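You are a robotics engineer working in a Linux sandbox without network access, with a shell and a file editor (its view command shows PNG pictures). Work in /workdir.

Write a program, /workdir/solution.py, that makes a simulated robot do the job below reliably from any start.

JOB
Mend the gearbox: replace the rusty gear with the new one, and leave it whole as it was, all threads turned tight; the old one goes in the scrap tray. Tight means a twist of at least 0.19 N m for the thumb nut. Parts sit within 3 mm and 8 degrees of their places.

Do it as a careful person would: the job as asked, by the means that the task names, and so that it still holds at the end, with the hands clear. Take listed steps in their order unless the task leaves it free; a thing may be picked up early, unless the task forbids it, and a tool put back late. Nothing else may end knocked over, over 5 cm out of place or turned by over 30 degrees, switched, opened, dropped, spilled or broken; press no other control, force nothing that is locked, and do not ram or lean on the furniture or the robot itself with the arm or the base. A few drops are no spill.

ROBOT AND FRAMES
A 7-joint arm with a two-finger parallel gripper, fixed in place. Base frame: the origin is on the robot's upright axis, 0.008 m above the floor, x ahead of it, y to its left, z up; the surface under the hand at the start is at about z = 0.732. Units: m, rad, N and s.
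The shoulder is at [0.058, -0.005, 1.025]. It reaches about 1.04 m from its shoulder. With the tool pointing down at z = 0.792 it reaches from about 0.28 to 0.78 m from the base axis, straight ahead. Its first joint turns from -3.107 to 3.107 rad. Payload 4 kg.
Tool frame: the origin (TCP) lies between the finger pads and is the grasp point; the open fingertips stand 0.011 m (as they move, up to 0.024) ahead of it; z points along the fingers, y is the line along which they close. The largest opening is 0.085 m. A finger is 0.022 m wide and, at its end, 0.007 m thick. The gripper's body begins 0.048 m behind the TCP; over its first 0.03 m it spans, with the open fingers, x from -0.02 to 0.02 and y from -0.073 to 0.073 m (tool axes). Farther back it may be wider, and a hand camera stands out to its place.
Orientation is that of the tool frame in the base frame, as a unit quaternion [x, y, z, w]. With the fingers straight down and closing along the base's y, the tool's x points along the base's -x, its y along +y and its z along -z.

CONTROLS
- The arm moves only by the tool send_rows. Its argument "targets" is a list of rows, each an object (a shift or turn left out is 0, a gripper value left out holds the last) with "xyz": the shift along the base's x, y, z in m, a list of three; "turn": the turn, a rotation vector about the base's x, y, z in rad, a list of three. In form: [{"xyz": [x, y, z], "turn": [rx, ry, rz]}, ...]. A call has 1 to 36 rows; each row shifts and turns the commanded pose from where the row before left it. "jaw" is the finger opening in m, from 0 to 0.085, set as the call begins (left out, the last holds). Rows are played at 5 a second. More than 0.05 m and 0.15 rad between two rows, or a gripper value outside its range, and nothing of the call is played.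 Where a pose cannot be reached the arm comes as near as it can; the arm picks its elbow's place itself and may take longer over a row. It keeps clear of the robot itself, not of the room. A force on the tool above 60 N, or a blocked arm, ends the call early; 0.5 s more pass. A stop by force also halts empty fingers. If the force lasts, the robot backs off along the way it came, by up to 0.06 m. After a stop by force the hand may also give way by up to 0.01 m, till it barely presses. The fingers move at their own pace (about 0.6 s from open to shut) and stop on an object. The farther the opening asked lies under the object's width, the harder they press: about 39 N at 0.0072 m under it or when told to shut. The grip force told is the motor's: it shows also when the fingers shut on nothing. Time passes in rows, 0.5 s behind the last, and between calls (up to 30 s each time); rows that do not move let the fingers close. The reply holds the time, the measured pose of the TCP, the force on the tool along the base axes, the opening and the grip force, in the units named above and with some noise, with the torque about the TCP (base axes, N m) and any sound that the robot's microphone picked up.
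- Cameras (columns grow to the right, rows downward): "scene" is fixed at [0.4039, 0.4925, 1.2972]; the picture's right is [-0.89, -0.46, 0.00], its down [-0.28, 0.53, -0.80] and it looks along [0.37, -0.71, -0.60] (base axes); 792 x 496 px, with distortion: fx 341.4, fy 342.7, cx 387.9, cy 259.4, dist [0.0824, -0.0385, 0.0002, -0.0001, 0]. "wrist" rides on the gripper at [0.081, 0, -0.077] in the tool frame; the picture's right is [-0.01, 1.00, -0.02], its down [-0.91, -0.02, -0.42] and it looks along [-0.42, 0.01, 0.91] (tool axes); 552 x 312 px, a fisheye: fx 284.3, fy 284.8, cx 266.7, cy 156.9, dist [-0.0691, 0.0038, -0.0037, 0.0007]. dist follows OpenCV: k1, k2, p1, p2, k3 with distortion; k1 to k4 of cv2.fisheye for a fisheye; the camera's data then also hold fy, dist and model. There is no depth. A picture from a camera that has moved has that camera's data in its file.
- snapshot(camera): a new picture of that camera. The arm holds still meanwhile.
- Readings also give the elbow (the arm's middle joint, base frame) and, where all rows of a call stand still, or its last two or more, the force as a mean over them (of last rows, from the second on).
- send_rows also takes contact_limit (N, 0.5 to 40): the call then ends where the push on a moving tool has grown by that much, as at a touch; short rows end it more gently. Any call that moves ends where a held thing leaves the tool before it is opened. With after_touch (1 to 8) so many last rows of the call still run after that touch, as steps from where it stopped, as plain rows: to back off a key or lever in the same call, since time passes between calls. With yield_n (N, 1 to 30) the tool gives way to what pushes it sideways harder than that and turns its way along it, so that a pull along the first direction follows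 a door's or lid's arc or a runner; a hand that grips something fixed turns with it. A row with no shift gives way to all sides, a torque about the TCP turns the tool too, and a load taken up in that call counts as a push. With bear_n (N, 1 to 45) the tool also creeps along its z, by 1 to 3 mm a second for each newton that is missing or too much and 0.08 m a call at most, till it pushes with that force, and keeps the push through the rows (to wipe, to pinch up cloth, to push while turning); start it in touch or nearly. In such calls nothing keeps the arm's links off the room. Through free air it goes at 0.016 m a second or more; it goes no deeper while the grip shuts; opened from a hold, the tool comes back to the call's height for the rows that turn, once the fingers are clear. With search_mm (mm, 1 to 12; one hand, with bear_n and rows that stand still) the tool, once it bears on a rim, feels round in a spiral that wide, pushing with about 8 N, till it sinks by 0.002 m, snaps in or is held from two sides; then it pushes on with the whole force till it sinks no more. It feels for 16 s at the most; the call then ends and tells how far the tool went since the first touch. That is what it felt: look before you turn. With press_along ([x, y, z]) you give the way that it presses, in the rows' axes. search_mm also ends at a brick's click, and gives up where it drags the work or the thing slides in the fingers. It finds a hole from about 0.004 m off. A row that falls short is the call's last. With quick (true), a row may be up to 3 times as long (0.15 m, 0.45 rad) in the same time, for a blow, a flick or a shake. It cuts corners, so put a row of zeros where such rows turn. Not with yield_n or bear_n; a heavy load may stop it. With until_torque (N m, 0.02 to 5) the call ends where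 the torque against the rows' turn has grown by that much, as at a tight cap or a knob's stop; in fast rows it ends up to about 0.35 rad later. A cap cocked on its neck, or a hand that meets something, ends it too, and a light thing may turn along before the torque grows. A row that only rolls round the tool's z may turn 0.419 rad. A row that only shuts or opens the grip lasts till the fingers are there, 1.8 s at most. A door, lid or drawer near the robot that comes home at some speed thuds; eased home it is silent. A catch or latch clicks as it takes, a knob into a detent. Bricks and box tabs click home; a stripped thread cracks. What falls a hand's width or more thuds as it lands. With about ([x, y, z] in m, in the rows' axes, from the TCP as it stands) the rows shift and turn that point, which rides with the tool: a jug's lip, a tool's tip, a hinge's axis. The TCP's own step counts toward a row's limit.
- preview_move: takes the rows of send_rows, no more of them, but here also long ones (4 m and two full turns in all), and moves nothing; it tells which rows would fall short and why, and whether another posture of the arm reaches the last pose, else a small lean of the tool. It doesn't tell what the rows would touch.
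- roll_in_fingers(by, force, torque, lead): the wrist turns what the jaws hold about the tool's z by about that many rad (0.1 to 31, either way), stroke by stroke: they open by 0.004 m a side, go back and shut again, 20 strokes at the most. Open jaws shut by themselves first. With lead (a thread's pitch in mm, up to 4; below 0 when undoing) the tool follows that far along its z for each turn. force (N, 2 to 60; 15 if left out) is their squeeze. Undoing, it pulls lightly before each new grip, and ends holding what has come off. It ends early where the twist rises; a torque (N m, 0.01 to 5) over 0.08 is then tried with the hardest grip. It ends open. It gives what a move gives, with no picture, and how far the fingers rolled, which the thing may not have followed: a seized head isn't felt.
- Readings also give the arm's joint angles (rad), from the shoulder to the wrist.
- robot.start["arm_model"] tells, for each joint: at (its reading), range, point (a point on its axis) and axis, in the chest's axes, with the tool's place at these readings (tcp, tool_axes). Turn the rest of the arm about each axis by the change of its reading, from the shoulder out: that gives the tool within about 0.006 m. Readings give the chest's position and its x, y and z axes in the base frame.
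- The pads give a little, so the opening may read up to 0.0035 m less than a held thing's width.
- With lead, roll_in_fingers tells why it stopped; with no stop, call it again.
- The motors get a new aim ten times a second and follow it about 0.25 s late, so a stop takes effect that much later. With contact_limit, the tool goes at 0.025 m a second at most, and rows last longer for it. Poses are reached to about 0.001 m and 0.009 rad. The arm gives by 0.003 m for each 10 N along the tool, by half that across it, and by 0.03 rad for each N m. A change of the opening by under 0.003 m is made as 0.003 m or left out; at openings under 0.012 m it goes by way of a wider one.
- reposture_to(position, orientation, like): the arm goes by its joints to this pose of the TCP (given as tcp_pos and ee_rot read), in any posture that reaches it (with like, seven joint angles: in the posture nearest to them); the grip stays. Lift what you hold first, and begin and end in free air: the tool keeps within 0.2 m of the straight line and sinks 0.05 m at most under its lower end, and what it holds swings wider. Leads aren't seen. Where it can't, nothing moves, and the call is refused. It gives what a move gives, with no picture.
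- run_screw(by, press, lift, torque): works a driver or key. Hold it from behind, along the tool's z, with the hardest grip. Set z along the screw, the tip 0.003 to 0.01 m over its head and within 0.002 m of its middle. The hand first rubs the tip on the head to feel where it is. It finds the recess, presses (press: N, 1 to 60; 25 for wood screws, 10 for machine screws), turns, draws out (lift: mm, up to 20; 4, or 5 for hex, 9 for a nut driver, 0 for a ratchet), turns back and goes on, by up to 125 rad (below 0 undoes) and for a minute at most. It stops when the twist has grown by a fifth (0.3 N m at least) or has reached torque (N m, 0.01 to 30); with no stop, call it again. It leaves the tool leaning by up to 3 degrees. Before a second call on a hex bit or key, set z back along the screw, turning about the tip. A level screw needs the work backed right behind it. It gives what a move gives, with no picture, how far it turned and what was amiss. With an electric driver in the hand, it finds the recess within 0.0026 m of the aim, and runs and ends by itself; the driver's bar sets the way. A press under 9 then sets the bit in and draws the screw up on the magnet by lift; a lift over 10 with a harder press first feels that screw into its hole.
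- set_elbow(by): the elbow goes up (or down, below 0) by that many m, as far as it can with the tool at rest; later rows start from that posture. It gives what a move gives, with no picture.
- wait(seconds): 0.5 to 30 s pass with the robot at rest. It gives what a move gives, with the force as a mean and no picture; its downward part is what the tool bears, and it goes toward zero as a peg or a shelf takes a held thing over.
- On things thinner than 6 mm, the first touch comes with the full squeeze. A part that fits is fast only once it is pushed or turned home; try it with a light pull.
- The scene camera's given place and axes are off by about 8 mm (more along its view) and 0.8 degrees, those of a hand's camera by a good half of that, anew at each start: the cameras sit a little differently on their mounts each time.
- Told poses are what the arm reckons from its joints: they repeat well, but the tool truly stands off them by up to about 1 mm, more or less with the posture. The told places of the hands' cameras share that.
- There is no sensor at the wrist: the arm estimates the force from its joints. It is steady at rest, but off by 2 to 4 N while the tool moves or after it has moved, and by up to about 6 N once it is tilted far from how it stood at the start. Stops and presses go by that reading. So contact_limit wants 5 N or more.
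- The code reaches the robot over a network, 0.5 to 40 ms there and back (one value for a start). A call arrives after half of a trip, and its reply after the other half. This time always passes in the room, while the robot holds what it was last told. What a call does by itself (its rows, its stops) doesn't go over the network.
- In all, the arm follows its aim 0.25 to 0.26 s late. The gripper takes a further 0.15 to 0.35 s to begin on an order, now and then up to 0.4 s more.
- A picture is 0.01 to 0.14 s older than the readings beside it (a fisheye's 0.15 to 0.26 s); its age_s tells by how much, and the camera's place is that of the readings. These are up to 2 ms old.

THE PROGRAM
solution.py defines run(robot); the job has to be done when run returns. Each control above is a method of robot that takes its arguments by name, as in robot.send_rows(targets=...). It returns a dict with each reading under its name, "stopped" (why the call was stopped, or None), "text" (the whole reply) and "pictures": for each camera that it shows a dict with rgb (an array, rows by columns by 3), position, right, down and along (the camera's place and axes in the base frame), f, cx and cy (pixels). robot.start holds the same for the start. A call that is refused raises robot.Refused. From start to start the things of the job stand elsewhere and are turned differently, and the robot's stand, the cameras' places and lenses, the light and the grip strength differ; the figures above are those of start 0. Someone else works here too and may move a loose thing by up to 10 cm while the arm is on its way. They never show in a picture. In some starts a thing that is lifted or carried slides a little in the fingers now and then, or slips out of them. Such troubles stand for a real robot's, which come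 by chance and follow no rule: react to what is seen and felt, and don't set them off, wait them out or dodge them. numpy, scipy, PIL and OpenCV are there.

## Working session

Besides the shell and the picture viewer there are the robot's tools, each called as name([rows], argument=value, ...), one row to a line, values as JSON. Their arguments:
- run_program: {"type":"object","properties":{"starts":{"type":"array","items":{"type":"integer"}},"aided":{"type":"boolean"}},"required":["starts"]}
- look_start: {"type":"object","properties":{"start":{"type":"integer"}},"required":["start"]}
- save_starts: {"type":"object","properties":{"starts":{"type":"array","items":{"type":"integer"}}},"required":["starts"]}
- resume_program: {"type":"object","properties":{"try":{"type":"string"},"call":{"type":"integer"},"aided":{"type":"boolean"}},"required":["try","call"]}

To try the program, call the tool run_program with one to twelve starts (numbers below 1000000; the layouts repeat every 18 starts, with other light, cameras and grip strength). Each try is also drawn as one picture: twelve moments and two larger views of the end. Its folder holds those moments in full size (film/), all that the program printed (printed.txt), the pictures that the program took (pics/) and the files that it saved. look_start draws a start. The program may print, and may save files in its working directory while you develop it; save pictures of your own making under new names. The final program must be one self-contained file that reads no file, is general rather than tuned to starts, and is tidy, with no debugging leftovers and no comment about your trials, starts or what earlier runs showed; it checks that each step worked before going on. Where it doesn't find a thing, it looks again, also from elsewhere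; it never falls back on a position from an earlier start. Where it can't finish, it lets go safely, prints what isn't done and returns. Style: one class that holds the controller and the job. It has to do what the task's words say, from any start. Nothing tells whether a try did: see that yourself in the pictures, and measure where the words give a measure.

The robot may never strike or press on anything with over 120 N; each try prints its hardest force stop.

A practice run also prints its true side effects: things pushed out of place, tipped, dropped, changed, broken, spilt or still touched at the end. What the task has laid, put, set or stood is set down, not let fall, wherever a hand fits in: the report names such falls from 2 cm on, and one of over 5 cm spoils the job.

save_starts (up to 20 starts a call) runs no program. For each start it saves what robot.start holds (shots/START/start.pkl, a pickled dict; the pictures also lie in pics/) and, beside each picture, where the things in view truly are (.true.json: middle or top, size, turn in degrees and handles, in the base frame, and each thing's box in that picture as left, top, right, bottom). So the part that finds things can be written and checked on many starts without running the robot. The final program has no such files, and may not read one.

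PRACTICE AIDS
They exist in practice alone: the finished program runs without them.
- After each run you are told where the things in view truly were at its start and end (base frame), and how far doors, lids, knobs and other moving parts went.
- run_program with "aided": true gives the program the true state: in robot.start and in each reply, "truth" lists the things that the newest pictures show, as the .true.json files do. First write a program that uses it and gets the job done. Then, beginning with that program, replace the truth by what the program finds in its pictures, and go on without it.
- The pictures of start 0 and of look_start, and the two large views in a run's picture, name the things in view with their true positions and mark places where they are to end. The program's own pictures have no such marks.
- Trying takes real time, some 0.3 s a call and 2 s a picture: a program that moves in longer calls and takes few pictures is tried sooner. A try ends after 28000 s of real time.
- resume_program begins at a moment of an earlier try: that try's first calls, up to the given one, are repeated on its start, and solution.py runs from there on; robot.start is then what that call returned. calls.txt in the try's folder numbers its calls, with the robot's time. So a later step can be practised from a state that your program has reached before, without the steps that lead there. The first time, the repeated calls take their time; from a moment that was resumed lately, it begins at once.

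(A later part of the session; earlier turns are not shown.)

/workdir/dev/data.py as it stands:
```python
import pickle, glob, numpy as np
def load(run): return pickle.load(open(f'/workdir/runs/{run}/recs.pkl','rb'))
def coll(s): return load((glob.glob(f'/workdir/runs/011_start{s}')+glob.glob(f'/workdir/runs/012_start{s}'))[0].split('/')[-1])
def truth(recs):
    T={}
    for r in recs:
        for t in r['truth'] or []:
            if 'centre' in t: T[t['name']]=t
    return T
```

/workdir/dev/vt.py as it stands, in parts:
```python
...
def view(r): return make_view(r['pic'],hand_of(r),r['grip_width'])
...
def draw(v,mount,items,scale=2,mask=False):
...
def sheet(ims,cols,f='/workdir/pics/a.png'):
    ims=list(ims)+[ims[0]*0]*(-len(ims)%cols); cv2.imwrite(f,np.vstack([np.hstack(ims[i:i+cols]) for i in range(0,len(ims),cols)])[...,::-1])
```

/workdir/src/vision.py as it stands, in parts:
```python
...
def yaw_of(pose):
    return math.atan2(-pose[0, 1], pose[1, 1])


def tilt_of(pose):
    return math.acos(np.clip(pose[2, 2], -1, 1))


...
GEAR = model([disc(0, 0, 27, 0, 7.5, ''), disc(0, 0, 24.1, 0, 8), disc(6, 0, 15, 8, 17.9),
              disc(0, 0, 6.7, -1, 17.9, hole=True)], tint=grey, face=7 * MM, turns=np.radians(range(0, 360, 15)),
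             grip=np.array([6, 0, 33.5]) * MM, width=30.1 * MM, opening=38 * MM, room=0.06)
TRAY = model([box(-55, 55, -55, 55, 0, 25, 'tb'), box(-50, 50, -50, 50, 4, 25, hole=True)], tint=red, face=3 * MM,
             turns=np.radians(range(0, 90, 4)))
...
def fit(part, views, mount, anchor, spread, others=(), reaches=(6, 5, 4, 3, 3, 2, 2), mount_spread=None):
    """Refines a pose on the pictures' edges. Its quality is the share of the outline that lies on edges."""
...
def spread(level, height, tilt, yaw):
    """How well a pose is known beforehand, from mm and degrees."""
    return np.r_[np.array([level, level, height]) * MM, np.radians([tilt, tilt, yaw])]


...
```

run_program(starts=[3,5,16,17,0,14], aided=true)

```text
start 3: the program ran to its end; ended at 133 s after 65 calls; force stops 0; side effects: none; picture: runs/015_start3/film.png
truly, at the start (base frame, m): gear case middle [0.706, 0.119, 0.768], turned -54.0 degrees; gear middle [0.665, 0.309, 0.756], turned 149.0 degrees; drive pinion middle [0.673, 0.165, 0.777], turned -54.0 degrees; drive slider middle [0.744, 0.066, 0.765], turned -54.0 degrees; gear case cover middle [0.703, 0.123, 0.789], turned -54.0 degrees; thumb nut middle [0.642, 0.123, 0.791], turned -54.0 degrees; thumb nut middle [0.77, 0.116, 0.791], turned -54.0 degrees; scrap tray top [0.757, -0.103, 0.742], turned -71.0 degrees
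truly, at the end (base frame, m): gear case middle [0.706, 0.119, 0.768], turned -54.0 degrees; gear middle [0.596, 0.049, 0.747], turned 127.0 degrees; drive pinion middle [0.673, 0.165, 0.777], turned -54.0 degrees; drive slider middle [0.744, 0.066, 0.765], turned -54.0 degrees; gear case cover middle [0.703, 0.123, 0.789], turned -54.0 degrees; thumb nut middle [0.642, 0.123, 0.791], turned -54.0 degrees; thumb nut middle [0.77, 0.116, 0.791], turned -54.0 degrees; scrap tray top [0.757, -0.103, 0.742], turned -71.0 degrees; scrap tray middle [0.757, -0.103, 0.75], turned -71.0 degrees; gearbox leaflet middle [0.93, 0.162, 0.87], turned -88.0 degrees; gear board middle [0.655, 0.419, 0.746], turned -80.0 degrees
True
True
sim 133.4 real 128 calls 65

start 5: the program ran to its end; ended at 172 s after 88 calls; force stops 0; side effects: none; picture: runs/015_start5/film.png
truly, at the start (base frame, m): gear case middle [0.629, 0.26, 0.772], turned -50.0 degrees; gear middle [0.685, 0.55, 0.76], turned -46.0 degrees; drive pinion middle [0.593, 0.304, 0.781], turned -50.0 degrees; drive slider middle [0.671, 0.211, 0.769], turned -50.0 degrees; gear case cover middle [0.626, 0.264, 0.793], turned -50.0 degrees; thumb nut middle [0.565, 0.259, 0.795], turned -50.0 degrees; thumb nut middle [0.693, 0.262, 0.795], turned -50.0 degrees; scrap tray top [0.724, -0.007, 0.746], turned -91.0 degrees
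truly, at the end (base frame, m): gear case middle [0.629, 0.26, 0.772], turned -50.0 degrees; gear middle [0.509, 0.201, 0.751], turned -53.0 degrees; drive pinion middle [0.593, 0.304, 0.781], turned -50.0 degrees; drive slider middle [0.671, 0.211, 0.769], turned -50.0 degrees; slider wiper middle [0.672, 0.209, 0.776], turned -50.0 degrees; gear case cover middle [0.626, 0.264, 0.793], turned -50.0 degrees; thumb nut middle [0.565, 0.259, 0.795], turned -50.0 degrees; thumb nut middle [0.693, 0.262, 0.795], turned -50.0 degrees; scrap tray top [0.724, -0.007, 0.746], turned -91.0 degrees; scrap tray middle [0.724, -0.007, 0.754], turned -91.0 degrees; gearbox leaflet middle [0.944, 0.332, 0.875], turned -91.0 degrees; gear board middle [0.672, 0.541, 0.75], turned -75.0 degrees
False
True
sim 172.4 real 161 calls 88

start 16: the program ran to its end; ended at 82 s after 36 calls; force stops 0; side effects: none; picture: runs/015_start16/film.png
truly, at the start (base frame, m): gear case middle [0.685, 0.185, 0.767], turned -100.0 degrees; gear middle [0.706, 0.469, 0.75], turned -147.0 degrees; drive pinion middle [0.695, 0.24, 0.776], turned -100.0 degrees; drive slider middle [0.674, 0.12, 0.763], turned -100.0 degrees; gear case cover middle [0.686, 0.189, 0.788], turned -100.0 degrees; thumb nut middle [0.643, 0.232, 0.79], turned -100.0 degrees; thumb nut middle [0.728, 0.137, 0.79], turned -100.0 degrees; scrap tray top [0.668, -0.094, 0.74], turned -57.0 degrees; gear board middle [0.594, 0.452, 0.745], turned -68.0 degrees
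truly, at the end (base frame, m): gear case middle [0.685, 0.185, 0.767], turned -100.0 degrees; gear middle [0.72, 0.464, 0.745], turned -149.0 degrees; drive pinion middle [0.695, 0.24, 0.776], turned -100.0 degrees; drive slider middle [0.674, 0.12, 0.763], turned -100.0 degrees; gear case cover middle [0.686, 0.189, 0.788], turned -100.0 degrees; thumb nut middle [0.643, 0.232, 0.79], turned -100.0 degrees; thumb nut middle [0.728, 0.137, 0.79], turned -100.0 degrees; scrap tray top [0.668, -0.094, 0.74], turned -57.0 degrees; gear board middle [0.594, 0.452, 0.745], turned -68.0 degrees; grey work shorts middle [0.703, 0.741, 0.776], its own corners (two of the hem, then the upper outer ends) [[0.669, 0.684, 0.743], [0.774, 0.656, 0.743], [0.755, 0.844, 0.743], [0.636, 0.762, 0.743]], the middle of its top edge [0.61, 0.821, 0.742], 20% lying open; small laundry basket middle [0.705, 0.742, 0.781], turned -84.0 degrees; gearbox leaflet middle [0.912, 0.262, 0.869], turned -82.0 degrees
036, in MAIN
    m.pick('new gear'); print(m.held_square()); m.park(); m.pick('new gear'); print(m.held_square()); m.see_held(m.look()); m.park()
    ~~~~~~^^^^^^^^^^^^
  File "solution.py", line 1079, in g
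    try: out = f(self, *a, **k)
               ~^^^^^^^^^^^^^^^
  File "solution.py", line 777, in pick
    self.move(drawn_in(raised(self.aim, 0.026)), step=0.004)
    ~~~~~~~~~^^^^^^^^^^^^^^^^^^^^^^^^^^^^^^^^^^^^^^^^^^^^^^^
  File "solution.py", line 546, in move
    self.play(poses[1:] + poses[-1:], **options)
    ~~~~~~~~~^^^^^^^^^^^^^^^^^^^^^^^^^^^^^^^^^^^
  File "solution.py", line 531, in play
    self.note(self.robot.send_rows(targets=rows, **options))
    ~~~~~~~~~^^^^^^^^^^^^^^^^^^^^^^^^^^^^^^^^^^^^^^^^^^^^^^^
  File "solution.py", line 521, in note
    raise InterruptedError(f'the {name} slipped out of the fingers')
InterruptedError: the new gear slipped out of the fingers

sim 82.3 real 96 calls 36

start 17: the program ran to its end; ended at 173 s after 93 calls; force stops 0; side effects: none; picture: runs/015_start17/film.png
truly, at the start (base frame, m): gear case middle [0.69, 0.044, 0.779], turned -48.0 degrees; gear middle [0.755, 0.297, 0.766], turned 152.0 degrees; drive pinion middle [0.651, 0.085, 0.788], turned -48.0 degrees; gear case cover middle [0.686, 0.047, 0.8], turned -48.0 degrees; thumb nut middle [0.626, 0.039, 0.802], turned -48.0 degrees; thumb nut middle [0.754, 0.048, 0.802], turned -48.0 degrees; scrap tray top [0.741, -0.189, 0.752], turned -115.0 degrees
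truly, at the end (base frame, m): gear case middle [0.69, 0.044, 0.779], turned -48.0 degrees; gear middle [0.6, -0.051, 0.757], turned 123.0 degrees; drive pinion middle [0.651, 0.085, 0.788], turned -48.0 degrees; drive slider middle [0.734, -0.004, 0.775], turned -48.0 degrees; gear case cover middle [0.686, 0.047, 0.8], turned -48.0 degrees; thumb nut middle [0.626, 0.039, 0.802], turned -48.0 degrees; thumb nut middle [0.754, 0.048, 0.802], turned -48.0 degrees; scrap tray top [0.741, -0.189, 0.752], turned -115.0 degrees; scrap tray middle [0.741, -0.189, 0.761], turned -115.0 degrees; gearbox leaflet middle [0.996, 0.171, 0.881], turned -94.0 degrees; gear board middle [0.761, 0.379, 0.757], turned -91.0 degrees
False
True
sim 173.1 real 168 calls 93

start 0: the program ran to its end; ended at 134 s after 66 calls; force stops 0; side effects: none; picture: runs/015_start0/film.png
truly, at the start (base frame, m): gear case middle [0.559, 0.04, 0.763], turned -94.0 degrees; gear middle [0.644, 0.304, 0.75], turned 126.0 degrees; drive pinion middle [0.563, 0.097, 0.772], turned -94.0 degrees; drive slider middle [0.554, -0.025, 0.76], turned -94.0 degrees; slider wiper middle [0.554, -0.027, 0.767], turned -94.0 degrees; gear case cover middle [0.559, 0.045, 0.784], turned -94.0 degrees; thumb nut middle [0.512, 0.084, 0.786], turned -94.0 degrees; thumb nut middle [0.605, -0.003, 0.786], turned -94.0 degrees; scrap tray top [0.555, -0.165, 0.736], turned -88.0 degrees; green work t-shirt middle [0.672, -0.378, 0.792], its own corners (two of the hem, then the upper outer ends) [[0.709, -0.295, 0.739], [0.69, -0.335, 0.739], [0.63, -0.302, 0.755], [0.647, -0.297, 0.739]], the middle of its top edge [0.664, -0.396, 0.834], 10% lying open; scrap tray middle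 [0.555, -0.165, 0.745], turned -88.0 degrees; small laundry basket middle [0.668, -0.385, 0.777], turned -92.0 degrees
truly, at the end (base frame, m): gear case middle [0.559, 0.04, 0.763], turned -94.0 degrees; gear middle [0.428, 0.039, 0.741], turned 104.0 degrees; drive pinion middle [0.563, 0.097, 0.772], turned -94.0 degrees; drive slider middle [0.554, -0.025, 0.76], turned -94.0 degrees; slider wiper middle [0.554, -0.027, 0.767], turned -94.0 degrees; gear case cover middle [0.559, 0.045, 0.784], turned -94.0 degrees; thumb nut middle [0.512, 0.084, 0.786], turned -94.0 degrees; thumb nut middle [0.605, -0.003, 0.786], turned -94.0 degrees; scrap tray top [0.555, -0.165, 0.736], turned -88.0 degrees; gearbox leaflet middle [0.817, 0.033, 0.865], turned -101.0 degrees; scrap tray middle [0.555, -0.165, 0.745], turned -88.0 degrees; green work t-shirt middle [0.672, -0.378, 0.792], its own corners (two of the hem, then the upper outer ends) [[0.709, -0.295, 0.739], [0.69, -0.335, 0.739], [0.63, -0.302, 0.755], [0.647, -0.297, 0.739]], the middle of its top edge [0.664, -0.396, 0.834], 10% lying open; small laundry basket middle [0.668, -0.385, 0.777], turned -92.0 degrees; gear board middle [0.559, 0.378, 0.741], turned -88.0 degrees
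True
True
sim 134.0 real 140 calls 66

start 14: the program ran to its end; ended at 103 s after 56 calls; force stops 0; side effects: none; picture: runs/015_start14/film.png
truly, at the start (base frame, m): gear case middle [0.54, 0.076, 0.771], turned -155.0 degrees; gear middle [0.696, 0.326, 0.759], turned 111.0 degrees; drive pinion middle [0.592, 0.1, 0.78], turned -155.0 degrees; drive slider middle [0.481, 0.048, 0.768], turned -155.0 degrees; slider wiper middle [0.479, 0.048, 0.775], turned -155.0 degrees; gear case cover middle [0.545, 0.078, 0.792], turned -155.0 degrees; thumb nut middle [0.556, 0.138, 0.794], turned -155.0 degrees; thumb nut middle [0.525, 0.014, 0.794], turned -155.0 degrees; scrap tray top [0.689, -0.134, 0.745], turned -93.0 degrees
truly, at the end (base frame, m): gear case middle [0.54, 0.076, 0.771], turned -155.0 degrees; gear middle [0.696, 0.326, 0.759], turned 111.0 degrees; drive pinion middle [0.592, 0.1, 0.78], turned -155.0 degrees; drive slider middle [0.481, 0.048, 0.768], turned -155.0 degrees; slider wiper middle [0.479, 0.048, 0.775], turned -155.0 degrees; gear case cover middle [0.545, 0.078, 0.792], turned -155.0 degrees; thumb nut middle [0.556, 0.138, 0.794], turned -155.0 degrees; thumb nut middle [0.525, 0.014, 0.794], turned -155.0 degrees; scrap tray top [0.689, -0.134, 0.745], turned -93.0 degrees; scrap tray middle [0.689, -0.134, 0.753], turned -93.0 degrees; gearbox leaflet middle [0.879, 0.127, 0.874], turned -83.0 degrees
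Traceback (most recent call last):
  File "solution.py", line 1097, in run
    try: MAIN(G.m)
         ~~~~^^^^^
  File "solution.py", line 1035, in MAIN
    m.find_everything()
    ~~~~~~~~~~~~~~~~~^^
  File "solution.py", line 665, in find_everything
    raise RuntimeError('the gearbox, the new gear or the scrap tray is not to be seen')
RuntimeError: the gearbox, the new gear or the scrap tray is not to be seen

sim 103.5 real 102 calls 56
```

```bash
cd /workdir; cut -c1-210 runs/015_start16/log.txt | tail -42; echo; grep -v "send\|snap" runs/015_start14/log.txt | cut -c1-200 | head -40; grep -h "  case" runs/015_*/log.txt
```

```text
[28 71]   >locate ['new gear'] 
[29 73]    send 5 {'jaw': 0.085} p [675.4, 446.9, 889.0] aimerr [-0.6, 0.4, 0.1] f [-0.4, -0.9, -1.0] tz -0.14 w 0.0848 j3,7 -0.133 -0.054 
[30 73]   snap 12
[30 73]    >sight ['new gear'] 
[30 73]      fit GEAR 1 q 0.68 d [-0.5, 0.4, 2.2, 1.1, 0.4, -0.2] at [710.0, 470.6, 747.0]
[30 73]      fit GEAR 1 q 0.67 d [-1.1, -0.4, 0.2, 0.2, 5.2, 1.5] at [709.3, 470.7, 745.0]
[30 73]      fit GEAR 1 q 0.44 d [-1.6, -0.4, -2.4, -0.2, 11.9, 1.5] at [695.7, 459.4, 742.4]
[30 73]      fit GEAR 1 q 0.44 d [1.2, -0.4, -0.8, 2.0, -3.8, 0.7] at [827.8, 381.8, 743.9]
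[30 73]      fit GEAR 1 q 0.33 d [2.2, 0.5, 2.0, 2.2, 1.2, -6.5] at [696.4, 474.6, 746.8]
[30 73]    <sight True
[31 76]    send 9 {'jaw': 0.038} p [699.5, 464.9, 809.3] aimerr [-0.4, -0.5, 0.2] f [-0.6, -0.7, -1.8] tz -0.08 w 0.038 j3,7 -0.103 -0.07 
[32 76]   snap 13
[32 76]      fit GEAR 2 q 0.62 d [1.9, -0.5, -2.6, 0.1, -5.6, 2.0] at [708.4, 470.2, 744.2]
[32 76]      fit GEAR 1 q 0.66 d [-0.1, -0.1, 0.0, -0.0, -0.0, -0.7] at [708.4, 470.3, 744.2]
[33 77]    send 5 {} p [700.2, 465.9, 799.8] aimerr [-0.2, -0.4, 0.1] f [1.2, -1.5, -0.1] tz -0.05 w 0.038 j3,7 -0.101 -0.073 
[34 80]    send 10 {'contact_limit': 6} p [700.2, 465.8, 779.8] aimerr [-0.2, -0.5, 0.1] f [-0.2, -0.6, -0.3] tz -0.02 w 0.038 j3,7 -0.099 -0.075 
[35 81]    send 1 {'jaw': 0.0} p [700.3, 465.9, 780.2] aimerr [-0.1, -0.4, 0.5] f [0.4, -0.4, -0.3] tz 0.15 w 0.03 j3,7 -0.098 -0.077 
[36 82]    send 10 {} p [700.1, 465.7, 786.1] aimerr [-0.3, -0.6, -19.6] f [-0.6, 0.2, -2.1] tz -0.04 w 0.0 j3,7 -0.099 -0.075 stopped in row 4: the held thing left the tool; the commanded pose is now the measu
[36 82] !pick InterruptedError('the new gear slipped out of the fingers')
[36 82] Traceback (most recent call last):
  File "solution.py", line 1097, in run
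    try: MAIN(G.m)
         ~~~~^^^^^
  File "solution.py", line 1036, in MAIN
    m.pick('new gear'); print(m.held_square()); m.park(); m.pick('new gear'); print(m.held_square()); m.see_held(m.look()); m.park()
    ~~~~~~^^^^^^^^^^^^
  File "solution.py", line 1079, in g
    try: out = f(self, *a, **k)
               ~^^^^^^^^^^^^^^^
  File "solution.py", line 777, in pick
    self.move(drawn_in(raised(self.aim, 0.026)), step=0.004)
    ~~~~~~~~~^^^^^^^^^^^^^^^^^^^^^^^^^^^^^^^^^^^^^^^^^^^^^^^
  File "solution.py", line 546, in move
    self.play(poses[1:] + poses[-1:], **options)
    ~~~~~~~~~^^^^^^^^^^^^^^^^^^^^^^^^^^^^^^^^^^^
  File "solution.py", line 531, in play
    self.note(self.robot.send_rows(targets=rows, **options))
    ~~~~~~~~~^^^^^^^^^^^^^^^^^^^^^^^^^^^^^^^^^^^^^^^^^^^^^^^
  File "solution.py", line 521, in note
    raise InterruptedError(f'the {name} slipped out of the fingers')
InterruptedError: the new gear slipped out of the fingers


[1 7]    repo 0 {} p [560.5, -0.4, 1060.4] aimerr [266.0, -353.0, -29.3] f [-0.1, -2.2, 0.8] tz 0.09 w 0.0851 j3,7 0.005 0.005 
[13 20] >find_case [] 
[24 59]    case [539.9, 76.2, 740.4] -155.1 mount [-7.8, -2.6, -5.8, -0.2, -0.1, -0.0] [([0.54, 0.076, 0.771], [0.741, 0.802], -155.0)]
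[24 59]    <find_case True
[26 64] >sight ['tray'] 
[26 64]      fit TRAY 1 q 0.5 d [-0.7, -0.6, -0.1, 0.0, 0.0, -0.7] at [688.5, -132.5, 740.3]
[26 64]      fit TRAY 1 q 0.51 d [-0.7, 1.4, -0.1, -0.0, 0.0, -1.1] at [688.5, -134.5, 740.3]
[26 64]      fit TRAY 1 q 0.3 d [0.1, 0.9, 0.0, 0.0, -0.0, -1.0] at [673.0, -133.6, 740.4]
[26 64]      fit TRAY 1 q 0.35 d [0.2, 1.8, 0.8, 0.1, 0.0, 2.2] at [704.1, -135.4, 741.2]
[26 64]      fit TRAY 1 q 0.3 d [-0.8, 0.7, -0.2, -0.1, 0.0, -0.9] at [689.2, -118.6, 740.2]
[26 64]    <sight False
[28 66] >sight ['tray'] 
[28 66]      fit TRAY 1 q 0.23 d [-0.9, 0.4, 0.3, 0.1, 0.0, 1.8] at [671.5, -132.6, 740.7]
[28 66]      fit TRAY 1 q 0.48 d [-0.5, 0.3, -0.1, 0.1, 0.0, -0.9] at [689.6, -134.3, 740.3]
[28 66]      fit TRAY 1 q 0.29 d [0.3, 1.4, -0.2, -0.0, 0.0, -0.9] at [672.5, -133.4, 740.2]
[28 66]      fit TRAY 1 q 0.44 d [0.5, 3.0, 0.0, 0.0, 0.0, 2.9] at [703.0, -135.0, 740.4]
[28 66]      fit TRAY 1 q 0.36 d [-0.9, -0.2, -0.5, -0.1, -0.0, -0.9] at [690.1, -118.7, 739.9]
[28 66]    <sight False
[30 68] >sight ['tray'] 
[30 68]      fit TRAY 1 q 0.29 d [-0.9, -1.6, -0.1, -0.0, -0.1, -0.3] at [689.5, -116.8, 740.3]
[30 68]      fit TRAY 1 q 0.52 d [-0.5, 1.1, -0.9, -0.0, 0.0, -0.9] at [688.8, -134.2, 739.5]
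[30 68]      fit TRAY 1 q 0.27 d [0.3, 0.8, -0.5, 0.0, -0.0, -0.9] at [673.1, -133.5, 739.9]
[30 68]      fit TRAY 1 q 0.35 d [0.2, 1.5, 0.3, -0.0, -0.0, 2.5] at [704.5, -135.4, 740.7]
[30 68]      fit TRAY 1 q 0.28 d [-0.0, 0.3, -0.5, -0.0, -0.0, -0.5] at [689.6, -117.8, 739.9]
[30 68]    <sight False
[32 72] >sight ['new gear'] 
[32 72]      fit GEAR 1 q 0.76 d [-2.8, 0.6, 3.6, -2.0, 8.0, 6.8] at [697.6, 323.3, 750.0]
[32 72]    <sight True
[51 97] >sight ['tray'] 
[51 97]      fit TRAY 1 q 0.44 d [-1.2, -0.9, 0.2, -0.0, 0.0, -0.6] at [688.8, -133.0, 740.6]
[51 97]      fit TRAY 1 q 0.52 d [-0.6, 1.2, -1.0, -0.0, 0.0, -0.8] at [688.8, -134.3, 739.4]
[51 97]      fit TRAY 1 q 0.27 d [0.0, 1.0, -0.3, 0.1, 0.0, 2.7] at [673.0, -133.7, 740.1]
[51 97]      fit TRAY 1 q 0.33 d [0.2, 1.3, 0.2, 0.1, 0.0, 2.3] at [704.7, -135.5, 740.6]
[51 97]      fit TRAY 1 q 0.35 d [-0.9, 0.4, -0.6, -0.1, -0.0, -0.6] at [689.5, -118.7, 739.8]
[51 97]    <sight False
[53 99] >sight ['tray'] 
[53 99]      fit TRAY 1 q 0.22 d [-0.1, 0.9, -0.3, -0.0, 0.0, 0.8] at [671.0, -131.8, 740.1]
[53 99]      fit TRAY 1 q 0.41 d [-0.6, 0.0, 0.0, 0.3, -0.0, -1.0] at [689.9, -134.4, 740.4]
[53 99]      fit TRAY 1 q 0.44 d [0.4, 2.9, 0.1, 0.0, -0.0, 2.8] at [703.1, -135.2, 740.5]
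[53 99]      fit TRAY 1 q 0.3 d [0.3, 1.2, -0.3, -0.0, -0.0, -1.0] at [672.7, -133.5, 740.1]
[24 59]    case [558.6, 39.7, 732.4] -94.5 mount [-3.0, -2.2, -2.7, -0.3, 0.0, -0.0] [([0.559, 0.04, 0.763], [0.732, 0.793], -94.0)]
[24 59]    case [539.9, 76.2, 740.4] -155.1 mount [-7.8, -2.6, -5.8, -0.2, -0.1, -0.0] [([0.54, 0.076, 0.771], [0.741, 0.802], -155.0)]
[24 60]    case [685.6, 184.9, 735.7] -100.2 mount [3.1, -0.7, 5.1, -0.1, 0.0, -0.0] [([0.685, 0.185, 0.767], [0.736, 0.797], -100.0)]
[24 60]    case [689.3, 42.4, 747.2] -47.6 mount [3.3, -2.9, 11.3, 0.3, 0.3, 0.1] [([0.69, 0.044, 0.779], [0.748, 0.809], -48.0)]
[24 59]    case [706.9, 117.9, 737.5] -54.7 mount [-1.2, 6.0, 6.1, 0.1, 0.2, 0.1] [([0.706, 0.119, 0.768], [0.738, 0.799], -54.0)]
[24 58]    case [629.1, 261.6, 741.9] -49.9 mount [-3.7, 2.0, 1.1, -0.6, -0.2, -0.1] [([0.629, 0.26, 0.772], [0.742, 0.803], -50.0)]
```

```bash
cd /workdir/dev; cat > t2.py <<'E'
from vt import *
R=load('015_start16'); M=R[13]['mount']; ims=[]
print([t for t in R[13]['truth'] if t['name']=='gear'])
vs=[view(R[i]) for i in (11,12,13)]
f=fit(GEAR,vs,M,R[13]['at']['new gear'],spread(5,5,15,20),reaches=(6,6,5,5,4,4,3,3,2,2)); print(f.quality,f.pose[:3,3],np.degrees(tilt_of(f.pose)),np.degrees(yaw_of(f.pose)))
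for v in vs[1:]: ims.append(draw(v,M,[(GEAR,f.pose)],4,True)[300:1100,700:1500])
R=load('015_start14'); v=view(R[10]); M=R[10]['mount']; f=fit(TRAY,[v],M,R[10]['at']['tray'],spread(3,.7,.3,10)); ims.append(draw(v,M,[(TRAY,f.pose)],4)[200:1000,700:1500])
sheet(ims,3)
E
python3 t2.py; grep -h "fit GEAR\|in hand\|TOUCH" ../runs/015_start{5,17,0}/log.txt | cut -c1-170
```

```text
[{'name': 'gear', 'centre': [0.706, 0.469, 0.75], 'size': [0.055, 0.056, 0.018], 'yaw': -147.0, 'tilt': 11, 'foot_top_z': [0.735, 0.765]}]
0.579088471849866 [0.70883192 0.4703761  0.7444057 ] 2.8284366036999167 -148.18918145236591
[23 56]    send 23 {'contact_limit': 6} p [654.0, 222.2, 812.6] aimerr [-0.1, -0.4, 18.8] f [-0.7, -0.9, 1.1] tz -0.27 w 0.0076 j3,7 -0.548 1.644 stopped in row 16: TOUCH
[32 74]      fit GEAR 1 q 0.67 d [-0.8, -0.1, 3.3, 6.9, 8.7, 4.7] at [686.1, 554.7, 751.2]
[32 74]      fit GEAR 1 q 0.67 d [-2.1, 1.4, 3.6, 2.6, 8.6, -3.6] at [684.1, 553.6, 751.6]
[32 74]      fit GEAR 1 q 0.26 d [-1.6, -0.5, -2.3, -0.9, 5.0, 0.1] at [694.9, 538.0, 745.7]
[32 74]      fit GEAR 1 q 0.33 d [-1.1, -0.9, -0.6, -4.4, 1.2, 8.0] at [632.1, 443.4, 747.3]
[32 74]      fit GEAR 1 q 0.24 d [-0.7, -2.4, -1.2, -0.8, -2.0, 1.8] at [598.1, 609.1, 746.7]
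[34 76]      fit GEAR 1 q 0.66 d [-1.6, 1.0, 2.7, 2.4, 1.2, -2.1] at [684.0, 555.0, 754.5]
[34 76]      fit GEAR 1 q 0.68 d [-2.3, 0.3, 0.9, -0.4, 8.9, -0.8] at [682.7, 553.4, 752.5]
[34 76]      fit GEAR 1 q 0.32 d [-1.3, 0.4, -3.5, 0.8, 4.8, -1.8] at [697.0, 541.6, 748.0]
[34 76]      fit GEAR 1 q 0.34 d [-1.0, 2.9, -0.3, 1.7, 1.9, -6.9] at [589.3, 606.5, 751.2]
[34 76]      fit GEAR 1 q 0.34 d [-1.5, -0.8, -0.9, -1.9, 2.0, 2.4] at [632.6, 446.2, 750.7]
[36 79]      fit GEAR 2 q 0.64 d [-0.3, 0.7, 0.4, 2.1, 2.4, -2.0] at [683.1, 554.1, 752.9]
[36 79]      fit GEAR 1 q 0.73 d [0.2, 0.0, 0.0, 0.0, -0.0, -1.1] at [683.2, 553.9, 752.9]
[43 90]      fit GEAR 1 q 0.38 d [-1.4, -0.7, -6.0, 3.7, 6.6, 11.4] at [680.6, 554.6, 746.7]
[43 90]      fit GEAR 1 q 0.57 d [-2.2, 0.3, 0.4, -4.4, 11.0, -11.5] at [677.7, 561.3, 752.9]
[43 90]      fit GEAR 1 q 0.35 d [-1.6, -0.2, -5.1, 1.3, 12.2, -1.9] at [696.1, 560.0, 747.3]
[43 90]      fit GEAR 1 q 0.33 d [-1.3, -1.3, -1.0, -1.8, 2.2, 3.3] at [632.7, 447.3, 751.5]
[43 90]      fit GEAR 1 q 0.29 d [-2.1, -1.4, -1.5, -1.3, 0.5, 0.0] at [600.1, 607.9, 751.0]
[45 93]      fit GEAR 2 q 0.64 d [-0.4, 2.7, -0.7, 3.7, 3.3, -13.2] at [678.4, 563.9, 752.0]
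[45 93]      fit GEAR 1 q 0.66 d [-0.0, 0.2, 0.0, 0.0, 0.0, -1.2] at [678.5, 564.0, 752.0]
[50 102]      fit GEAR 1 q 0.61 d [0.0, 0.7, -0.1, -2.9, -0.9, -6.9] at [678.0, 561.9, 752.7]
[50 102]      fit GEAR 1 q 0.58 d [-1.4, 0.5, -0.9, -5.3, 8.7, -15.2] at [678.5, 562.1, 752.0]
[50 102]      fit GEAR 1 q 0.31 d [-1.6, 0.1, -5.0, -0.6, 7.3, -0.4] at [695.0, 554.4, 747.9]
[50 102]      fit GEAR 1 q 0.33 d [-0.8, -1.9, -1.1, -4.4, 2.1, 6.4] at [632.4, 447.3, 751.8]
[50 102]      fit GEAR 1 q 0.23 d [-0.0, -0.5, -0.3, -1.8, -0.1, -0.2] at [691.2, 570.3, 752.5]
[52 105]      fit GEAR 2 q 0.64 d [-0.2, 2.1, -0.7, 5.8, 2.8, -4.6] at [678.7, 563.7, 751.7]
[52 105]      fit GEAR 1 q 0.7 d [0.1, 0.1, 0.0, 0.0, 0.0, -1.2] at [678.9, 563.7, 751.7]
[58 118]      fit GEAR 1 q 0.57 d [-0.5, 0.5, 0.0, 0.1, -0.0, -1.3] at [509.2, 202.1, 763.6]
[58 118]      fit GEAR 1 q 0.53 d [-0.3, -0.3, -0.1, 0.5, -0.6, 2.5] at [510.2, 202.2, 759.1]
[58 118]    in hand [21.3, -6.9, -0.9, -26.6, -22.9, 89.7]
[60 122]    send 12 {'contact_limit': 6} p [508.3, 193.8, 784.4] aimerr [0.6, -0.3, 11.0] f [0.8, -0.4, -5.1] tz -0.15 w 0.0299 j3,7 -0.002 -0.007 stopped in row 8: TOUCH
[64 130]      fit GEAR 1 q 0.75 d [-0.5, 0.3, 0.6, 0.3, 0.6, -3.1] at [509.1, 202.2, 742.5]
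[67 134]      fit GEAR 2 q 0.79 d [0.6, -0.0, -0.3, -0.1, 0.5, -4.2] at [509.3, 201.7, 742.3]
[67 134]      fit GEAR 1 q 0.83 d [0.1, -0.0, 0.0, 0.0, -0.0, -0.4] at [509.3, 201.6, 742.3]
[72 142]      fit GEAR 1 q 0.81 d [-0.3, -1.6, -0.1, 0.1, 0.0, -0.3] at [507.2, 201.3, 768.2]
[72 142]      fit GEAR 1 q 0.7 d [-2.8, -0.3, 1.3, 0.3, 5.7, 0.9] at [510.3, 197.8, 763.0]
[72 142]    in hand [-0.9, -1.6, -0.2, 0.4, 1.3, -0.3]
[74 145]      fit GEAR 1 q 0.81 d [-0.0, 0.2, -0.0, 0.0, 0.0, -0.4] at [508.9, 201.7, 763.8]
[74 145]      fit GEAR 1 q 0.68 d [-1.4, 0.6, -0.6, 0.4, 5.1, 2.2] at [510.0, 200.2, 761.7]
[74 145]    in hand [-1.0, -1.3, -0.2, 0.4, 1.3, -0.8]
[76 150]    send 12 {'contact_limit': 6} p [513.3, 196.6, 775.9] aimerr [0.1, -0.1, 6.1] f [1.1, 0.1, -0.7] tz -0.18 w 0.0292 j3,7 -0.283 1.319 stopped in row 10: TOUCH
[23 59]    send 23 {'contact_limit': 6} p [715.7, 4.8, 817.9] aimerr [-0.1, 0.5, 8.2] f [0.3, -0.8, 0.2] tz -0.09 w 0.0075 j3,7 -0.531 2.072 stopped in row 21: TOUCH
[32 76]      fit GEAR 1 q 0.71 d [-0.8, 0.5, 6.2, 1.1, 5.0, -3.1] at [757.3, 294.0, 759.4]
[32 76]      fit GEAR 1 q 0.71 d [-1.7, 0.1, 6.1, 1.4, 4.9, -3.4] at [757.2, 293.9, 759.3]
[32 76]      fit GEAR 1 q 0.38 d [-2.2, -1.5, -0.7, -2.2, 8.4, 2.7] at [741.4, 305.0, 752.5]
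[32 76]      fit GEAR 1 q 0.26 d [-0.2, 0.1, 2.6, -3.1, -1.7, 5.3] at [771.0, 292.8, 755.8]
[32 76]      fit GEAR 1 q 0.35 d [0.6, -0.6, 0.9, -1.8, 3.3, 7.0] at [742.7, 288.9, 754.1]
[57 109]      fit GEAR 1 q 0.75 d [-0.8, 0.4, 0.4, 2.4, 1.7, -1.6] at [757.7, 293.3, 759.9]
[59 112]      fit GEAR 2 q 0.66 d [1.0, 0.2, -1.8, 0.7, 0.0, 0.7] at [756.9, 293.5, 758.0]
[59 112]      fit GEAR 1 q 0.67 d [0.3, -0.1, -0.0, -0.0, -0.0, -0.2] at [756.8, 293.7, 757.9]
[65 125]      fit GEAR 1 q 0.69 d [-0.2, -0.4, -0.1, -0.0, -0.1, 0.8] at [599.2, -53.2, 768.5]
[65 125]      fit GEAR 1 q 0.82 d [0.5, -1.6, 0.1, -4.7, -1.6, 1.5] at [598.1, -51.8, 766.5]
[65 125]    in hand [9.5, 3.8, -4.4, 2.2, -12.3, -55.5]
[67 129]    send 12 {'contact_limit': 6} p [596.6, -45.9, 786.0] aimerr [0.5, 0.0, 7.3] f [1.0, 0.5, -1.1] tz 0.08 w 0.0299 j3,7 0.131 -0.073 stopped in row 11: TOUCH
[71 136]      fit GEAR 1 q 0.75 d [-0.6, -0.8, -0.0, -1.3, -0.3, 5.9] at [600.3, -52.8, 747.2]
[73 138]      fit GEAR 2 q 0.76 d [-0.2, -0.2, 1.0, 1.1, 1.1, 8.8] at [600.5, -52.9, 748.2]
[73 138]      fit GEAR 1 q 0.81 d [0.1, -0.1, 0.0, -0.0, -0.0, 0.7] at [600.4, -52.7, 748.2]
[78 146]      fit GEAR 1 q 0.72 d [-0.1, 0.9, -0.1, -0.0, 0.1, 0.5] at [600.3, -53.5, 774.3]
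[78 146]      fit GEAR 1 q 0.73 d [-0.8, 0.0, 0.4, -0.6, -0.0, -2.7] at [598.8, -50.4, 770.8]
[78 146]    in hand [-1.0, 0.9, 0.3, -0.2, 1.2, 0.7]
[80 149]      fit GEAR 1 q 0.73 d [0.3, -0.1, -0.1, -0.0, 0.1, 0.1] at [599.7, -52.7, 768.7]
[80 149]      fit GEAR 1 q 0.68 d [-0.8, -0.7, 0.4, -1.4, 1.8, -1.8] at [598.8, -50.9, 766.7]
[80 149]    in hand [-0.7, 0.7, 0.2, -0.2, 1.3, 0.8]
[82 154]    send 12 {'contact_limit': 6} p [596.3, -47.4, 781.5] aimerr [0.4, 0.2, 6.9] f [1.3, -1.7, -1.2] tz -0.11 w 0.0296 j3,7 0.243 -0.545 stopped in row 11: TOUCH
[23 58]    send 23 {'contact_limit': 6} p [549.1, -5.9, 803.1] aimerr [0.0, -0.2, 21.6] f [-1.1, -0.7, 1.2] tz -0.05 w 0.0085 j3,7 -0.422 1.168 stopped in row 15: TOUCH
[28 70]      fit GEAR 1 q 0.73 d [0.3, -1.5, 4.5, -0.5, 4.9, 12.3] at [645.0, 302.9, 742.9]
[28 70]      fit GEAR 1 q 0.74 d [-0.7, -1.0, 3.9, 0.6, 4.3, 0.6] at [644.8, 303.0, 742.3]
[28 70]      fit GEAR 1 q 0.35 d [-0.1, 0.6, 0.3, -0.3, -1.6, 3.1] at [635.2, 315.4, 738.7]
[28 70]      fit GEAR 1 q 0.48 d [1.3, -1.0, -1.3, -2.9, 7.6, -7.3] at [648.0, 317.0, 737.1]
[28 70]      fit GEAR 1 q 0.3 d [-1.0, 0.8, -0.9, -0.5, 0.4, 3.2] at [655.8, 295.5, 737.5]
[30 74]      fit GEAR 1 q 0.79 d [0.3, -1.0, -0.4, -1.5, -3.1, 5.7] at [645.5, 303.8, 741.9]
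[32 76]      fit GEAR 2 q 0.77 d [0.6, 0.4, -0.2, -0.2, 0.4, -0.6] at [644.9, 304.0, 741.7]
[32 76]      fit GEAR 1 q 0.77 d [0.2, 0.2, -0.0, 0.0, -0.0, 0.5] at [644.6, 304.0, 741.7]
[38 89]      fit GEAR 1 q 0.81 d [0.1, -0.2, -0.1, -0.0, 0.1, 1.9] at [428.5, 39.0, 753.7]
[38 89]      fit GEAR 1 q 0.85 d [-0.5, 0.0, -0.1, 0.9, 0.4, -0.3] at [427.6, 41.2, 751.3]
[38 89]    in hand [-1.1, -0.4, -0.2, -1.0, 1.4, 1.9]
[40 93]    send 12 {'contact_limit': 6} p [427.6, 45.2, 766.5] aimerr [0.2, -0.6, 6.3] f [-0.8, -0.1, -0.1] tz -0.09 w 0.0301 j3,7 0.14 -1.208 stopped in row 10: TOUCH
[44 98]      fit GEAR 1 q 0.72 d [-1.0, -0.3, -0.5, 0.0, -0.1, -0.3] at [429.2, 38.8, 731.9]
[44 98]      fit GEAR 1 q 0.71 d [-0.1, 0.5, -0.1, 0.3, 0.5, -1.5] at [429.2, 38.5, 732.3]
[44 98]      fit GEAR 1 q 0.7 d [-0.9, -0.5, -0.4, -2.4, -3.2, 1.4] at [522.7, 120.0, 732.0]
[44 98]      fit GEAR 1 q 0.44 d [2.2, 0.6, -6.6, -0.1, -8.2, -4.0] at [425.3, 51.1, 725.8]
[46 101]      fit GEAR 2 q 0.78 d [0.2, 0.1, 0.3, -0.0, 1.1, -5.8] at [429.0, 39.0, 732.2]
[46 101]      fit GEAR 1 q 0.83 d [0.2, 0.0, 0.0, 0.0, -0.0, -2.1] at [428.9, 39.1, 732.2]
[51 109]      fit GEAR 1 q 0.77 d [-0.2, -1.0, -0.1, 0.1, 0.1, -1.7] at [430.0, 39.6, 757.6]
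[51 109]      fit GEAR 1 q 0.73 d [-2.7, -0.6, 1.1, 0.5, 7.2, 1.7] at [429.2, 43.1, 753.8]
[51 109]    in hand [-0.1, -1.1, -0.3, -0.2, 1.0, -1.6]
[53 112]      fit GEAR 1 q 0.78 d [0.5, 0.1, 0.0, 0.1, 0.0, -0.9] at [428.5, 39.4, 754.3]
[53 112]      fit GEAR 1 q 0.83 d [-1.7, 0.8, 1.4, 2.3, 3.2, -0.3] at [427.8, 40.2, 753.3]
[53 112]    in hand [0.4, -0.9, -0.3, -0.2, 1.1, -2.4]
[55 117]    send 12 {'contact_limit': 6} p [426.6, 44.7, 765.8] aimerr [-0.5, 0.2, 5.5] f [-0.3, -0.2, 0.5] tz -0.07 w 0.0295 j3,7 0.175 -1.243 stopped in row 11: TOUCH
```

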